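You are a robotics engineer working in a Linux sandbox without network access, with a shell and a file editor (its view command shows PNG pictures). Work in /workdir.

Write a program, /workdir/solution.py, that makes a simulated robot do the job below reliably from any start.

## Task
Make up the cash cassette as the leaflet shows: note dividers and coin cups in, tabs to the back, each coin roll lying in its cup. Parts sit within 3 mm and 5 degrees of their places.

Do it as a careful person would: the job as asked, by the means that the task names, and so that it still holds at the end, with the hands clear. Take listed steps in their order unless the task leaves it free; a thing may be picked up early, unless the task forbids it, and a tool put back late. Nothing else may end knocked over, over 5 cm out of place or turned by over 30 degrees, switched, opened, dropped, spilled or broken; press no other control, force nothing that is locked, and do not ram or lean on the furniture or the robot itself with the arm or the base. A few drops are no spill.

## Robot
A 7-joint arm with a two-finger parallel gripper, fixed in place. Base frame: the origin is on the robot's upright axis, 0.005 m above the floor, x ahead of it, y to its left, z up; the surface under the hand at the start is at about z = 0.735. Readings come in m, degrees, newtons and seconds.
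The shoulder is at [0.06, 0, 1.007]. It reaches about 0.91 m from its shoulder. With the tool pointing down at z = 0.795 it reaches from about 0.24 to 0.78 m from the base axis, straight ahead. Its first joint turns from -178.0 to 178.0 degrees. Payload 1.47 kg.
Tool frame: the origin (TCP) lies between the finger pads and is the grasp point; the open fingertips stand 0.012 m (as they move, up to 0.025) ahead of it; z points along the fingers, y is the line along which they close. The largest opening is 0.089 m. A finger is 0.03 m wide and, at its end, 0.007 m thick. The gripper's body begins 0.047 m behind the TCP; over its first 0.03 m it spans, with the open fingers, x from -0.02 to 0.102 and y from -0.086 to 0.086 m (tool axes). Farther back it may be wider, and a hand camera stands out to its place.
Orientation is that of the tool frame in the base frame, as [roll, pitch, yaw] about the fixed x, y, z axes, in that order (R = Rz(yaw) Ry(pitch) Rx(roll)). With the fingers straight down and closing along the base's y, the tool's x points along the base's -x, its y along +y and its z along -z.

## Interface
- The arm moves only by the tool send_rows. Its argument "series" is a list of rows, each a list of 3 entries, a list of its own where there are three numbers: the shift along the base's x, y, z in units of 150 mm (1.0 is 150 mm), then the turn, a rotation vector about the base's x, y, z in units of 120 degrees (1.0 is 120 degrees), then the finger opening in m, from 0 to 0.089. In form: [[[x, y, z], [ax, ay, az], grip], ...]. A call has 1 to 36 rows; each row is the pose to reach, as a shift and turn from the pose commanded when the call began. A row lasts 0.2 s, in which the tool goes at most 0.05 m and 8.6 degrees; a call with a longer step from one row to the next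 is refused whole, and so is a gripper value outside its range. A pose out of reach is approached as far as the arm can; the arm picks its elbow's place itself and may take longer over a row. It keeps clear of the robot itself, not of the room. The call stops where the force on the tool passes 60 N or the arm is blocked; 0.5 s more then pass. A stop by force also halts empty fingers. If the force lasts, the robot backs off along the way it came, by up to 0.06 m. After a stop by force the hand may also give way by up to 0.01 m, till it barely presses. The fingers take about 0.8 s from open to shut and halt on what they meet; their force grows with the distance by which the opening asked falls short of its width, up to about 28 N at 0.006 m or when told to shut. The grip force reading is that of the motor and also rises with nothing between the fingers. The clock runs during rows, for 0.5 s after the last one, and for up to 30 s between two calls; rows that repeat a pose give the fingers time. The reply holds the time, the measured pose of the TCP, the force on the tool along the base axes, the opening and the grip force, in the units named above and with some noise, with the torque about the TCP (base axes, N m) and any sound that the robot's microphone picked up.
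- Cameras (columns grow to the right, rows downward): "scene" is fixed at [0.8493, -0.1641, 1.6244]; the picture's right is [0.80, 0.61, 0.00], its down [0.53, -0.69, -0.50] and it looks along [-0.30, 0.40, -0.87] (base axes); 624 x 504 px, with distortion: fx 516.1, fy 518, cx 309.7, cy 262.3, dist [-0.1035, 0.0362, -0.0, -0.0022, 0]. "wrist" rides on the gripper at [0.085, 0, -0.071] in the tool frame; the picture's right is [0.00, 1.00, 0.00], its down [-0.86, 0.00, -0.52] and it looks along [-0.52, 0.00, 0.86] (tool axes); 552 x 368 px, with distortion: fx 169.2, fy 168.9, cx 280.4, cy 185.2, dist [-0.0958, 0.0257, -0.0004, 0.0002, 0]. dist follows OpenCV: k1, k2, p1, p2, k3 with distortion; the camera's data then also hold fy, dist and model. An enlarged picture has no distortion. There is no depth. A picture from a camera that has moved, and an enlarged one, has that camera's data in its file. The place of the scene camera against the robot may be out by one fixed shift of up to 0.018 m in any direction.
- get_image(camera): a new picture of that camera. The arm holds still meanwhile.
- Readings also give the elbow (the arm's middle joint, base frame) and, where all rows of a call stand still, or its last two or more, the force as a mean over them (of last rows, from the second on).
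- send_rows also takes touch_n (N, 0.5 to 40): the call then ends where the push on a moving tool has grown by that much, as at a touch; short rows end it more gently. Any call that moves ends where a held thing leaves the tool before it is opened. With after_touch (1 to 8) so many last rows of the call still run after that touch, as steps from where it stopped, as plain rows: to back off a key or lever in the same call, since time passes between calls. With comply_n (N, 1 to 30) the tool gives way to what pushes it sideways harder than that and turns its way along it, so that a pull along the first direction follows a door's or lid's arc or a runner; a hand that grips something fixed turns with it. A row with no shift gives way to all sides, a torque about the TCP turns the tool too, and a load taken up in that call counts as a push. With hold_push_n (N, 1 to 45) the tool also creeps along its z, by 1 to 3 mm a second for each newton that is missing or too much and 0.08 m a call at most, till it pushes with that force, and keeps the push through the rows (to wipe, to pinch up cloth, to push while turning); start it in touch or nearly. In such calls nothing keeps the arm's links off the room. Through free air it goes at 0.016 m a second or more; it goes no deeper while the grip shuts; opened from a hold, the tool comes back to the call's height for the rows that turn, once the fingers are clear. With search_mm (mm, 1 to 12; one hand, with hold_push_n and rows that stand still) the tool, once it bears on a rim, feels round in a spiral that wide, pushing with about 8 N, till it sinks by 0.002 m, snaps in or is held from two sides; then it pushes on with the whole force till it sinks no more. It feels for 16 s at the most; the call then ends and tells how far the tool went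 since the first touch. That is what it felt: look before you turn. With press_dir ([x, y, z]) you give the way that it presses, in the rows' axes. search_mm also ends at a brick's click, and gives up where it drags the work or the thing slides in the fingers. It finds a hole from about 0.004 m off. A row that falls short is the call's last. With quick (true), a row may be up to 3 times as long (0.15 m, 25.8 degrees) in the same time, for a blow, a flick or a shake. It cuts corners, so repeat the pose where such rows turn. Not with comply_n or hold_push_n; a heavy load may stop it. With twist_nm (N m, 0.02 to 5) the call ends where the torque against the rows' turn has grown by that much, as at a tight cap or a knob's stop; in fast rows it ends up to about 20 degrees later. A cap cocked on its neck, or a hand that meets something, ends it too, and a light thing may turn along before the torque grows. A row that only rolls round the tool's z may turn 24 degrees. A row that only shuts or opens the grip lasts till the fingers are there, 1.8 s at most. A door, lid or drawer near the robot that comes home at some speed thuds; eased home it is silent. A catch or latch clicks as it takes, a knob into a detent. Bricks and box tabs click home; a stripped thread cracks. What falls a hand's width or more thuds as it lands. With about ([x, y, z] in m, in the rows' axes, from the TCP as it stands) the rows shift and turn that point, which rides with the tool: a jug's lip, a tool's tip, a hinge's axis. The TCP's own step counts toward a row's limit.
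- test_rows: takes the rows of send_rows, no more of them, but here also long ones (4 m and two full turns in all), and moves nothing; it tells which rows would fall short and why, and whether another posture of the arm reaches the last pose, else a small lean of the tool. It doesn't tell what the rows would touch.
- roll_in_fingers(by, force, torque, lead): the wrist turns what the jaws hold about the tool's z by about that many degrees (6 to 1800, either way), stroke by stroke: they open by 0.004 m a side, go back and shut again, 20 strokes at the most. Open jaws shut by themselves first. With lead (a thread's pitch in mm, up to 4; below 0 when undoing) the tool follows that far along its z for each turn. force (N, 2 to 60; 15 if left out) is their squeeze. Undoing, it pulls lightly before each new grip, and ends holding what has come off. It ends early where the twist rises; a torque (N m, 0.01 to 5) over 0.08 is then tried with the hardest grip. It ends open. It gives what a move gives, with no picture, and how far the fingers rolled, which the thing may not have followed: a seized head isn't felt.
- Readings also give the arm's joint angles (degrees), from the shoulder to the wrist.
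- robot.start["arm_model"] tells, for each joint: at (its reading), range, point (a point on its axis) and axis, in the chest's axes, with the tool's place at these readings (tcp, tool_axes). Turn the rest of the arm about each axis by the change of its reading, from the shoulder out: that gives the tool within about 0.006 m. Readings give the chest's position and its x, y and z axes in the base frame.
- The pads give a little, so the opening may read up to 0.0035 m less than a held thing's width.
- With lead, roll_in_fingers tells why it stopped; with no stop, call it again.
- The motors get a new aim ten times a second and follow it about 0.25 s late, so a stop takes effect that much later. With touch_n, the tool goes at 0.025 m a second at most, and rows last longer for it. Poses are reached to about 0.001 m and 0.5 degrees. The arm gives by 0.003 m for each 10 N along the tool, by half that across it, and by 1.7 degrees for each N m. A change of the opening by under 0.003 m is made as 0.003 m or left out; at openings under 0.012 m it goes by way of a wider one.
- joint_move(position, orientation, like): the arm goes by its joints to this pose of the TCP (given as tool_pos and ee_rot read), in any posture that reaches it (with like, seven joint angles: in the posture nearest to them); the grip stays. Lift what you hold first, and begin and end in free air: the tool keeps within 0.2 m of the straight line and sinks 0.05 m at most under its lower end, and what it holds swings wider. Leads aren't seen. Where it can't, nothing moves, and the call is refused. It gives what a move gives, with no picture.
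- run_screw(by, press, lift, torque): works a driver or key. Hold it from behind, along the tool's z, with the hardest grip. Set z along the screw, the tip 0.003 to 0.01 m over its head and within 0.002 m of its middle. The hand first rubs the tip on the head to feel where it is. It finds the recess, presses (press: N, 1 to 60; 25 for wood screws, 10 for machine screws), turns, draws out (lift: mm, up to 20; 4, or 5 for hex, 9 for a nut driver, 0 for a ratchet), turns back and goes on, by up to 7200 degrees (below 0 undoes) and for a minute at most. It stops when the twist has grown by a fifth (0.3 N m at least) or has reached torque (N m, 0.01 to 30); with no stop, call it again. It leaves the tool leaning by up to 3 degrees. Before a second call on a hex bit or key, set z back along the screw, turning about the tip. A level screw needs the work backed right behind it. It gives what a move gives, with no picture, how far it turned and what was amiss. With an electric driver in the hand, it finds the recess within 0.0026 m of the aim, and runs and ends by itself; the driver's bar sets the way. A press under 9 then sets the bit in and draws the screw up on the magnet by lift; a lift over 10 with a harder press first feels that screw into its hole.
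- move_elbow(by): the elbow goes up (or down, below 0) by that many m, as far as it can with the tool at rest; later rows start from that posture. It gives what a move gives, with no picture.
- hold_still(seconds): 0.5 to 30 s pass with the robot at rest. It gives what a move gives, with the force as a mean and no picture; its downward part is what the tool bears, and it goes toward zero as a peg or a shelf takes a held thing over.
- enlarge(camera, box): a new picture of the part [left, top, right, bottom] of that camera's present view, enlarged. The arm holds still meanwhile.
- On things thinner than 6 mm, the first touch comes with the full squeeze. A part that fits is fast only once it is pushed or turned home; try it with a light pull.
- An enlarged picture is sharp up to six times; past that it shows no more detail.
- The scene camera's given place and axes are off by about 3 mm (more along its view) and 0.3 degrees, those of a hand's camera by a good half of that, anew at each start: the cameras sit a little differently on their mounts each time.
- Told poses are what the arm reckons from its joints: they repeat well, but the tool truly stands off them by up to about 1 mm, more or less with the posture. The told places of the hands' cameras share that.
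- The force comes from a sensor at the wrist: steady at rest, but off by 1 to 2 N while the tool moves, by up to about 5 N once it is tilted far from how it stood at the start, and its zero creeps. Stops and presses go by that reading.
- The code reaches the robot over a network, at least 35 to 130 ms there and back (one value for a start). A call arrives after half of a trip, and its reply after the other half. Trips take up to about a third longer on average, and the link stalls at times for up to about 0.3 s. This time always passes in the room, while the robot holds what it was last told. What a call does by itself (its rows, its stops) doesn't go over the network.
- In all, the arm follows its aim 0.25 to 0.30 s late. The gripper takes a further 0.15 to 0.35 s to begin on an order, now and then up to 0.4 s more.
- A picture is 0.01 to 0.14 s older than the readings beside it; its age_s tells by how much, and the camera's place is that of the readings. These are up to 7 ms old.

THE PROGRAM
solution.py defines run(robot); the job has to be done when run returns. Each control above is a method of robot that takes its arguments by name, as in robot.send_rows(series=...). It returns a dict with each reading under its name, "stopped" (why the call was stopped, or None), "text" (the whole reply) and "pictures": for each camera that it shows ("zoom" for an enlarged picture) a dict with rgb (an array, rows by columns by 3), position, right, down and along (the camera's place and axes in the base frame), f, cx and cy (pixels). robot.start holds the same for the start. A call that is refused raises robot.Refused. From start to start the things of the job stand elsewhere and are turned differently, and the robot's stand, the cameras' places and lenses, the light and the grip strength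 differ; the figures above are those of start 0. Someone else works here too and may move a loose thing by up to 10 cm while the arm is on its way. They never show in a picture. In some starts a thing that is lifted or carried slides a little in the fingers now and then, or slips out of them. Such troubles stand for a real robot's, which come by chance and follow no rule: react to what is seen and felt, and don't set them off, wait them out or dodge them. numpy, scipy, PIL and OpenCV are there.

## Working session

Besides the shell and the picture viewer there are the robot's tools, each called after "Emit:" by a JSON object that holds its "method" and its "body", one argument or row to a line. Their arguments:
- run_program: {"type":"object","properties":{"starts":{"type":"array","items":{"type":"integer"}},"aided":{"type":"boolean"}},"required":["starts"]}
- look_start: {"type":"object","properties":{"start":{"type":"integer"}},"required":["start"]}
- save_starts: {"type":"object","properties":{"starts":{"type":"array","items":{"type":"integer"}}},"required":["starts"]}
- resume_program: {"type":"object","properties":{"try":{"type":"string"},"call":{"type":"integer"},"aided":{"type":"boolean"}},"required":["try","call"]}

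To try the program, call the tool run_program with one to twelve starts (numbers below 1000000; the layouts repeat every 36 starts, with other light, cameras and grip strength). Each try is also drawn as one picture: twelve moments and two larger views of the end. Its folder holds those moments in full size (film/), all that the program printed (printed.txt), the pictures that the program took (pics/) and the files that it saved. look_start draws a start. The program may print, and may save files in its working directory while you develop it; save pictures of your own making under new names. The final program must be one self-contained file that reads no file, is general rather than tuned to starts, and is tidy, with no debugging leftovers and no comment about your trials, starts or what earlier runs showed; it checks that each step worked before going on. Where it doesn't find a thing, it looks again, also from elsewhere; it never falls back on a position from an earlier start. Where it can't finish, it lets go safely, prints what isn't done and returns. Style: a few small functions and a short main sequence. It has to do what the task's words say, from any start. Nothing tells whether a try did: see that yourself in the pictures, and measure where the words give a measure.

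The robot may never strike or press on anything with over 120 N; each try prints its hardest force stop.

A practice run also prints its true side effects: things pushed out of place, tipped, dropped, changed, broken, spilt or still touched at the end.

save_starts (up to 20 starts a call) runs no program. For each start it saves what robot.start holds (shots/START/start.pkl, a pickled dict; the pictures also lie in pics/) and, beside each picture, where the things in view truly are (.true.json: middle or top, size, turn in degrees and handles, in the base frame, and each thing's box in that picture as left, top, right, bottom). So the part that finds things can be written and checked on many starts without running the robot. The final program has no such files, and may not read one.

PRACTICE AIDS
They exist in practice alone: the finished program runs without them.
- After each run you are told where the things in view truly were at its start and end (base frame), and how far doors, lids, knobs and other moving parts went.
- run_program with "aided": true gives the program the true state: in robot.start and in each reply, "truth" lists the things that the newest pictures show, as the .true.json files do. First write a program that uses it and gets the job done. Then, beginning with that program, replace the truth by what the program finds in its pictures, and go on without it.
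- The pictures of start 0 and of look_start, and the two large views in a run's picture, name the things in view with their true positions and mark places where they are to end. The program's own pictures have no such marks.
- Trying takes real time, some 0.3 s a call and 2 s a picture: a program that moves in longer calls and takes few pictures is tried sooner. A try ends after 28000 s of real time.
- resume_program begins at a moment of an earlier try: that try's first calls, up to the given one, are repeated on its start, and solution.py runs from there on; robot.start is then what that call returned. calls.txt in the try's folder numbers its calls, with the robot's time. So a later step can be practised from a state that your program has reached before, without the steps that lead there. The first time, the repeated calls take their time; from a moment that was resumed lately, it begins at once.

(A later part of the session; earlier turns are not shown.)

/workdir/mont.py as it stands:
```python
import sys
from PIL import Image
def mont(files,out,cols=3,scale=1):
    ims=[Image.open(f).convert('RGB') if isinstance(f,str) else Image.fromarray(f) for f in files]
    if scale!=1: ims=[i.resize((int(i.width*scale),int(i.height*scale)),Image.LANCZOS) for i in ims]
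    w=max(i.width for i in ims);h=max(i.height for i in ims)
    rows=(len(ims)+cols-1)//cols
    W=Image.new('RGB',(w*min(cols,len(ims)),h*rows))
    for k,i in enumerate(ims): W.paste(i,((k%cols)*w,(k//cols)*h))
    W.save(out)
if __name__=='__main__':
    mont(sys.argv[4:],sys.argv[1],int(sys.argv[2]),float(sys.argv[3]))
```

```bash
cd /workdir && sed -n 931,1372p main.py
```

```text
    def others(self, thing):
        return [other for other in [self.cassette] + self.parts if other.found and other is not thing]

    def obstacles(self, but=None):
        return Solid.join(self.fixed + self.rack + [other.solid() for other in self.others(but)])

    def seats(self, part):
        return [self.cassette.pose @ seat for seat in part.seats]

    def stands(self, part):
        """Lists of free poses for putting a part down to take it anew, the best list first. They are where the cups
        stood; a divider, which can't stand on its foot, also goes across two ribs, on its side edge or else flat."""
        s, sides = self.scale, [turn(z=side) for side in (0, 90, -90, 180)]
        places = [at_height(place, self.table) for place in self.cup_places]
        stances = [[shift(z=part.rest) @ side for side in sides]]
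        if part in self.dividers:
            ribs = self.cassette.pose @ shift(0, -35 * s, (18.5 - CASSETTE_MIDDLE) * s)
            places = [ribs @ shift(x * s) for x in (25.5, -76.5, 127.5)] + places
            on_edge = [side @ turn(x=tip) @ shift(z=3.5 * s) for side in sides[1:3] for tip in (90, -90)]
            flat = [side @ turn(y=tip) for side in sides for tip in (90, -90)]
            stances = [shift(z=32 * s) @ on_edge, shift(z=2 * s) @ flat]
        loose = Solid.join(self.fixed[:1] + [other.solid() for other in self.others(part) if other in self.parts])
        poses = [[place @ stance for place in places for stance in alike] for alike in stances]
        return [[pose for pose in alike if part.shape.solid.at(pose).gap(loose) > 8] for alike in poses]

    def near_seat(self, part, pose, mm, degrees):
        return any(close_to(pose, seat, mm, degrees) for seat in self.seats(part))

    def seated(self, part, within=3):
        x, y, _ = apply(inv(self.seats(part)[0]), part.pose[:3, 3])
        return part.found and self.near_seat(part, part.pose, 4, 5) and np.hypot(x, y) < within

    def in_cup(self, part, pose):
        return part in self.rolls and (abs(apply(inv(self.seats(part)[0]), pose[:3, 3])) < (25, 30, 12)).all()

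    def fallen(self, part, pose):
        return part in self.dividers and not any(close_to(pose, slot, 8, 8) for slot in self.slots + self.seats(part))

    def behind_leaflet(self, pose):
        x, y, _ = apply(inv(self.leaflet), pose[:3, 3])
        return y > 20 and abs(x) < 200 + y / 3

    def room_for(self, part, pose):
        """From 0 to 1, how well the part could lie in the open there, with all else where it is."""
        others, body = self.others(part), part.shape.solid.at(pose)
        if (self.in_cup(part, pose) or self.behind_leaflet(pose)
                or any(other.shape is part.shape and close_to(other.pose, pose, 20, 360) for other in others)):
            return 0.0
        solids = self.fixed[1:] + [other.solid() for other in others] + ([] if part in self.dividers else self.rack)
        return ramp(body.gap(Solid.join(solids), 0), -8, -4)

    def note(self, thing, match):
        """Take over a fair match, or a weaker one right where the thing was. The cassette takes along its parts."""
        thing.found = match.fair() or thing.found and match.merit() > 0.42 and close_to(match.pose, thing.pose, 2.5, 2)
        if thing.found:
            riders = [part for part in self.parts if thing is self.cassette and self.near_seat(part, part.pose, 20, 20)]
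            for part in riders:
                part.pose = match.pose @ inv(thing.pose) @ part.pose
            thing.pose = match.pose

    def match(self, thing, pose, views, freedom, **options):
        shape, others = thing.shape, self.others(thing)
        for part in filter(self.seated, self.parts if thing is self.cassette else []):
            shape = shape.plus(part.shape, part.seats[0])
            others.remove(part)
        pose, support = fit(shape, pose, views, freedom, [other.solid(0.7) for other in others], **options)
        if thing is self.cassette:
            return Match(pose, support, 1.0)
        return Match(shape.tidy(pose), support * self.room_for(thing, pose), prominence(thing, pose, views, others))

    def rematch(self, thing, pose, views, freedom=RESTING, search=ABOUT_Z, **options):
        """A match right at this pose, unless one a little way off is clearly better."""
        near, far = (self.match(thing, pose, views, freedom, searches=[search] * count, **options) for count in (0, 2))
        return far if far.merit() > 1.05 * near.merit() else near

    def best_match(self, thing, guesses, views, freedom):
        """The best match at any of the guesses and their lookalikes."""
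        return max((self.match(thing, guess @ change, views, freedom, searches=[ABOUT_Z] * 2)
                    for guess in guesses for change in thing.shape.lookalikes), default=Match(thing.pose))

    def patch(self, thing, view):
        """The thing's colour in a picture, but for where other things account for it."""
        alike = [other.solid(2) for other in self.others(thing) if other.resembles(thing)]
        return view.likeness(thing.colour) * ~view.silhouette(Solid.join([view.hand] + alike))

    def guesses(self, thing, views):
        """Upright poses on the patches of the thing's colour, the likeliest first."""
        found, distinct = [], []
        for view in views:
            found += upright_guesses(thing.shape, view, self.patch(thing, view), self.table + thing.rest)
        for pose, _ in sorted(found, key=lambda guess: -guess[1]):
            if not self.behind_leaflet(pose) and not any(close_to(pose, other, 8, 15) for other in distinct):
                distinct.append(pose)
        return distinct[:8]

    def match_tumbled(self, part, near, views):
        """The best match in any orientation."""
        screens = [other.solid() for other in self.others(part)]
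        patches = [self.patch(part, view) - np.where(view.silhouette(Solid.join([view.hand] + screens)), 0.15, 0.4)
                   for view in views]
        guesses = tumbled_guesses(part.shape, views, np.float32(patches), near[:3, 3], self.table)
        guesses += [shift(z=6) @ near @ turn(x, y) for x, y in ((0, 0), (12, 0), (-12, 0), (0, 20), (0, -20))]
        searches = [ABOUT_Y, ABOUT_X, ABOUT_Z] * 2
        return max(self.match(part, guess, views, LOOSE, axes=guess[:3, :3], searches=searches) for guess in guesses)

    def track(self, views, but):
        """Follow the things that all the views show, and note which of them are gone."""
        for thing in [self.cassette] + [part for part in self.parts if not self.near_seat(part, part.pose, 25, 20)]:
            if thing is but or not thing.found:
                continue
            blockers = [other.solid() for other in self.others(thing)]
            outlines = [apply(thing.pose, thing.shape.edges(apply(inv(thing.pose), view.eye))[0]) for view in views]
            shown = min(view.shows(points, blockers).mean() for view, points in zip(views, outlines))
            if shown > (0.2 if thing is self.cassette else 0.7):
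                match = self.match(thing, thing.pose, views, RESTING)
                self.note(thing, match if match.sure() else self.rematch(thing, thing.pose, views))

    def make_ready(self):
        """Raise the hand over the things, and unwind the wrist if need be."""
        self.arm.rise_to(self.table + (220 if self.arm.twisted() else CLEAR_HEIGHT))
        if self.arm.twisted():
            self.arm.swing_to(self.arm.looking_down(self.middle @ shift(0, -100, 330)))

    def overview(self):
        self.arm.opening = 89
        ahead = shift(*SHOULDER[:2], self.middle[2, 3]) @ turn(z=bearing(self.middle[:3, 3] - SHOULDER) - 90)
        spots = (110, 430, -25), (-110, 430, -25), (-300, 400, 0), (-150, 620, 0), (170, 620, 0), (320, 400, 0)
        return [self.arm.look_from(ahead @ shift(x, y, 350) @ turn(x=lean)) for x, y, lean in spots]

    def look_at(self, pose, aside, beyond):
        """A close picture of a place, from as near the spot asked for as the arm and the leaflet allow."""
        self.make_ready()
        self.arm.opening = 89
        for y in sorted(range(-400, 200, 10), key=lambda y: abs(y - beyond)):
            lean = np.clip(-np.degrees(np.arctan2(y, 240)) - 16, -35, 15)
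            eye = at_height(facing_out(pose[:3, 3]), self.table + 240) @ shift(aside, y) @ turn(x=lean)
            if in_reach(self.arm.looking_down(eye), margin=30) and (inv(self.leaflet) @ eye)[1, 3] < -50:
                return self.arm.look_from(eye)
        raise Hopeless("it is out of reach")

    def examine(self, thing, guess):
        """Look for a thing from two sides of a guess, and from two more if that leaves a doubt."""
        freedom = RESTING if thing is self.cassette else LOOSE
        views = [self.look_at(guess, aside, -70) for aside in (-90, 90)]
        self.track(views, but=thing)
        match = max(self.match(thing, guess, views, freedom), self.best_match(thing, [guess], views, freedom))
        if not match.sure() or self.fallen(thing, match.pose):
            views += [self.look_at(guess, 0, beyond) for beyond in (70, -170)]
            guesses = [match.pose] + self.guesses(thing, views)
            match = self.best_match(thing, guesses, views, freedom)
            for near in [guess] + guesses[:2]:
                if not match.sure() and thing is not self.cassette:
                    match = max(match, self.match_tumbled(thing, near, views))
        if self.fallen(thing, match.pose):
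            match = max(self.rematch(thing, match.pose @ turn(x=angle), views, LOOSE, ABOUT_X, axes=match.pose[:3, :3])
                        for angle in (0, 90, 180, 270))
        self.note(thing, match)
        return thing.found

    def look_into_cup(self, roll):
        """Measure a roll against its cup, from straight above."""
        view, cup = self.look_at(self.seats(roll)[0], 0, 0), self.cup_of[roll]
        self.note(self.cassette, self.rematch(self.cassette, self.cassette.pose, [view]))
        seat = self.match(cup, self.seats(cup)[0], [view], RESTING).pose @ inv(cup.seats[0]) @ roll.seats[0]
        offset = roll_in_cup(roll.shape, seat, view, 51 * self.scale)
        roll.found = self.cassette.found and offset is not None
        if roll.found:
            roll.pose = self.seats(roll)[0] @ offset
        return roll.found

    def search(self, thing, views):
        """Look closely at the places that are most like the thing in these views."""
        matches = [self.best_match(thing, [guess], views, RESTING) for guess in self.guesses(thing, views)]
        return any(self.examine(thing, match.pose) for match in sorted(matches, reverse=True)[:3])

    def locate(self, thing):
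        """Look for a thing where it was, and failing that wherever an overview shows its colour."""
        return (self.in_cup(thing, thing.pose) and self.look_into_cup(thing)
                or self.examine(thing, thing.pose)
                or thing in self.rolls and self.look_into_cup(thing)
                or self.search(thing, self.overview()))

    def inspect(self, part):
        """Measure a part from close by, and find whatever else has turned out to be moved."""
        if not self.cassette.found:
            self.locate(self.cassette)
        expected = self.others(part)
        self.locate(part)
        for thing in expected:
            if not thing.found:
                self.locate(thing)
        for thing in (self.cassette, part):
            if not thing.found:
                raise Hopeless(f"the {thing.name} is not in sight")


# ---------------------------------------------------------------- planning

@dataclass
class Plan:
    """How to take a part and where to; drop is how far over its goal the fingers have to let go.
    It is final if the goal is the part's seat."""
    grasp: Grasp
    opening: float
    goal: np.ndarray
    drop: float
    cost: float
    final: bool


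def release_opening(grasp):
    return max(12.5, grasp.width + 3.4)


def doubt(part, grasp):
    """The grasp's cost, raised for each one like it that has failed."""
    return grasp.cost + 4 * sum(close_to(grasp.tool, miss.tool, 15, 25) for miss in part.misses)


def plan_move(desk, part, start, goals, final):
    """The plan whose grasp has the most room both at the start and at one of the goals, or None."""
    best, others = None, desk.obstacles(but=part)
    everything = Solid.join([others, part.shape.solid.at(start)])
    drops, margin = np.arange(0.5, 26 if part in desk.rolls else 7), 1 if final else 3
    for cost, grasp in sorted(((doubt(part, grasp), grasp) for grasp in part.grasps), key=lambda pair: pair[0]):
        tool = start @ grasp.tool
        if best and cost >= best.cost or not in_reach(tool):
            continue
        openings = np.clip(grasp.width + np.array([4, 6, 9, 12, 16]), 12.5, 89)
        room, opening = max((hand_solid(o).at(tool).gap(everything, 6), o) for o in openings)
        room = min(room, hand_solid(grasp.width).at(tool).gap(others, 6))
        cost += (6 - room) ** 2 / 5 + (not in_reach(tool, margin=5))
        for goal in goals:
            if room > (0.5 if part in desk.dividers else -2) and in_reach(goal @ grasp.tool):
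                drop = least_lift([hand_solid(release_opening(grasp)).at(goal @ grasp.tool)], others, margin, drops)
                total = np.inf if drop is None else cost + drop / 5
                if total < (best.cost if best else np.inf):
                    best = Plan(grasp, opening, goal, drop, total, final)
    return best


def plan_step(desk, part, start, stands):
    """A move to the part's seat, or else to a stand from which there is a way on by ever better ones; or None."""
    if plan := plan_move(desk, part, start, desk.seats(part), final=True):
        return plan
    plans = []
    for rank, goals in enumerate(stands):
        while plan := plan_move(desk, part, start, goals, final=False):
            if onward := plan_step(desk, part, plan.goal, stands[:rank]):
                plan.cost += onward.cost
                plans.append(plan)
                break
            goals = [goal for goal in goals if goal is not plan.goal]
    return min(plans, key=lambda plan: plan.cost, default=None)


# ---------------------------------------------------------------- the job

def travel(arm, desk, stops, load=None):
    """Go up, over everything by way of the stops, and stay above the last one."""
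    moving = Solid.join([hand_solid(round(arm.width) if load else arm.opening)] + ([load] if load else []))
    level = [at_height(pose, desk.table) for pose in (arm.aim, *stops)]
    swept = [moving.at(pose) for a, b in chain(*level) for pose in [a] + between(a, b, 20)]
    height = desk.table + (least_lift(swept, desk.obstacles(), 20, range(30 if load else CLEAR_HEIGHT, 250, 5)) or 250)
    way = [at_height(pose, height) for pose in level]
    if arm.aim[2, 3] < height:
        arm.move(way[0], step=12 if load else 40)
    arm.move(*way[1:], step=28 if load else 40)


def check_hold(arm, grasp):
    if not grasp.width - min(3.5, 0.6 * grasp.width) < arm.width < grasp.width + 3:
        raise Trouble("it is not between the fingers")


def check_unmoved(arm, desk, part):
    views = [arm.picture(NEAR)]
    if part in desk.dividers:
        match = desk.match(part, part.pose, views, ACROSS, axes=arm.pose[:3, :3])
    else:
        match = desk.rematch(part, part.pose, views)
    there = match.prominence > 0.2 and (match.support > 0.35 or part in desk.dividers)
    if not there or not close_to(match.pose, part.pose, 6.5, 6):
        raise Trouble("it has been moved")


def pick(arm, desk, part, plan):
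    """Come down to just above the part, see that it is still there, grip it and draw it out."""
    tool = part.pose @ plan.grasp.tool
    way_out = unit([0, 0, 1] - tool[2, 1] * tool[:3, 1])
    hover = shift(*way_out * (plan.grasp.depth + 8)) @ tool
    desk.make_ready()
    arm.opening = plan.opening
    travel(arm, desk, [hover])
    blocked = arm.creep(hover) > 3
    check_unmoved(arm, desk, part)
    part.misses += (plan.grasp,)
    if blocked or arm.creep(tool, step=3) > 3:
        raise Trouble("the fingers met something on the way down")
    arm.grip(plan.grasp.width - 10 if plan.grasp.width > 30 else 0)
    check_hold(arm, plan.grasp)
    part.found, part.misses = False, ()
    arm.move(hover, step=10)


def take_aim(arm, desk, part, plan):
    """See how the part sits in the fingers and where the cassette is; returns the tool's aim for the goal."""
    check_hold(arm, plan.grasp)
    view, goal, pose = arm.picture(NEAR), plan.goal, arm.pose @ inv(plan.grasp.tool)
    if part in desk.cups:
        pose = desk.rematch(part, pose, [view], HELD, ABOUT_Y, axes=arm.pose[:3, :3]).pose
    else:
        pose = desk.match(part, pose, [view], ACROSS, axes=arm.pose[:3, :3]).pose
    if plan.final:
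        view.hand = Solid.join([view.hand, part.shape.solid.at(pose, 0.7)])
        desk.note(desk.cassette, desk.rematch(desk.cassette, desk.cassette.pose, [view]))
        goal = min(desk.seats(part), key=lambda seat: norm(turn_between(seat, plan.goal)))
    return goal @ inv(pose) @ arm.aim


def lower(arm, z, slack):
    """Go down to this height, and on after a touch that only guides the part; returns how far above it that ended."""
    for attempt in range(3):
        before, short = arm.aim[2, 3] - z, arm.creep(at_height(arm.aim, z), step=2.5)
        if short < slack or before - short < 1:
            break
    return short


def set_down(arm, desk, part, plan):
    """Aim and lower the part till it goes in; where it stops short, try a little to each side.
    Standing a divider on the middle wall shows how far down it has slid in the fingers."""
    above, slack = arm.aim[2, 3], max(3, 7 - plan.drop)
    for nudge in DIVIDER_NUDGES if plan.grasp.edge_on else NUDGES:
        aim = shift(*desk.cassette.pose[:3, :2] @ nudge) @ take_aim(arm, desk, part, plan)
        if not desk.cassette.found:
            break
        arm.move(at_height(aim, above))
        short = lower(arm, aim[2, 3] + plan.drop, slack)
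        if short < slack or not plan.final:
            return True
        if nudge == ON_MIDDLE_WALL:
            slack = max(slack, short - 12)
        arm.rise_to(above)
    return False


def carry(arm, desk, part, plan):
    """Take the part to the plan's goal, or back to where it was if it doesn't go in there."""
    origin, load = part.pose @ plan.grasp.tool, part.shape.solid.at(inv(plan.grasp.tool))
    stops = [plan.goal @ plan.grasp.tool]
    if plan.final and part not in desk.cups:
        stops.insert(0, shift(*-115 * desk.cassette.pose[:3, 1]) @ stops[0])
    travel(arm, desk, stops, load)
    entry = least_lift([part.shape.solid.at(plan.goal)], desk.obstacles(), 3, range(0, 90, 2)) or 0
    arm.creep(shift(z=max(entry, plan.drop) + 5) @ stops[-1])
    if not set_down(arm, desk, part, plan):
        travel(arm, desk, stops[:-1] + [origin], load)
        lower(arm, origin[2, 3], 7)
        arm.grip(release_opening(plan.grasp))
        raise Trouble("it does not go in")
    check_hold(arm, plan.grasp)
    arm.grip(release_opening(plan.grasp))
    part.pose, part.found = plan.goal, True


def let_go(arm, desk):
    """Lower whatever is in the fingers till it rests on something, and open them."""
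    if arm.width > arm.opening + 1:
        arm.creep(at_height(arm.aim, desk.table + 15), step=2)
        arm.grip(max(arm.width + 6, 12.5))


def stroke_from(offset, effort):
    """The fingertips' way on a roll that lies at this offset in its cup. They go past the middle, as the arm gives.
    After a short stroke across, the roll would rock back, so that one is made with a rub along it."""
    if not effort and (abs(offset) < (2.5, 1.2)).all():
        return np.array([offset, (0, -5), (0, 0.5)])
    return np.clip([offset, -1.5 * (1 + effort) * unit(offset)], (-5, -25), (5, 25))


def centre_roll(arm, desk, roll):
    """Stroke a roll to the middle of its cup, farther and more firmly each time that it has not followed.
    The fingertips straddle a thick roll; deep in the cup, on a thin one, there is room only for shut fingers."""
    seat, radius, others = desk.seats(roll)[0], roll.shape.half[0], desk.obstacles(but=roll)
    offset = apply(inv(seat), roll.pose[:3, 3])[:2]
    effort = sum(norm(offset - earlier) < 1 for earlier in roll.strokes)
    stroke, opening = stroke_from(offset, effort), 12.5 if radius > 11 * desk.scale else 0
    touches = sorted(pinches(seat @ shift(*stroke[0], radius), opening, 0, (0,), 0, 0), key=lambda touch: touch.cost)
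    tool = min((touch.tool for touch in touches),
               key=lambda tool: (not in_reach(tool, margin=5), hand_solid(opening).at(tool).gap(others) < -3))
    desk.make_ready()
    arm.grip(opening)
    travel(arm, desk, [tool])
    arm.creep(shift(z=12) @ tool)
    if not 0.5 < arm.creep(shift(z=-7) @ tool, step=1, touch=3) < 14:
        raise Trouble("the fingertips do not find its top")
    way = [shift(*seat[:2, :2] @ step, -4 - min(effort, 6)) @ arm.aim for step in stroke - stroke[0]]
    arm.follow(arm.way(way + [at_height(way[-1], arm.aim[2, 3] + 8)], 2))
    roll.strokes += (offset,)


def move_part(arm, desk, part):
    plan = plan_step(desk, part, part.pose, desk.stands(part))
    if not plan:
        raise Hopeless("there is no room to grasp it")
    try:
        pick(arm, desk, part, plan)
        carry(arm, desk, part, plan)
    finally:
        let_go(arm, desk)
        if not part.found:
            part.pose = at_height(arm.pose @ inv(plan.grasp.tool), part.pose[2, 3])


def install(arm, desk, part, attempts=10):
    """Look at the part and move it, till it is seen to sit in its place; a roll with a margin, if possible."""
    for attempt in range(attempts + 1):
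        try:
            desk.inspect(part)
            if desk.seated(part, 2 + attempt / attempts if part in desk.rolls else 3) or attempt == attempts:
                return
            (centre_roll if desk.in_cup(part, part.pose) else move_part)(arm, desk, part)
        except Hopeless as trouble:
            return print(f"{part.name}: {trouble}")
        except (Trouble, arm.robot.Refused) as trouble:
            print(f"{part.name}: {trouble}")


def run(robot):
    arm = Arm(robot)
    try:
        desk = Desk(arm)
    except (Trouble, robot.Refused) as trouble:
        return print(f"Nothing is done: {trouble}")
    for part in desk.parts * 2:
        if desk.seated(desk.cup_of[part]) if part in desk.rolls else not desk.seated(part):
            install(arm, desk, part)
    arm.rise_to(desk.table + 220)
    left = [part.name for part in desk.parts if not desk.seated(part)]
    print("Not done: " + ", ".join(left) if left else "The cassette is made up.")
```

```bash
cd /workdir && cp main.py solution.py && python3 - <<'E'
import glob
from mont import mont
fs=[sorted(glob.glob(d+'/film/11_*'))[0] for d in sorted(glob.glob('runs/027*'))]
from PIL import Image
print(Image.open(fs[0]).size, Image.open('runs/027_start127/film.png').size)
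mont(fs,'v/a.png',4,0.8)
E
python3 -c "import solution"; python3 -m pyflakes solution.py 2>&1 | head; cat runs/027_start127/calls.txt | tail -3; ls runs/027_start127/pics | tail -3
```

```text
(640, 400) (1280, 1000)
python3.13: No module named pyflakes
500 843.0 s send_rows
501 843.1 s enlarge
502 844.9 s send_rows
547_zoom.png
549_zoom.json
549_zoom.png
```

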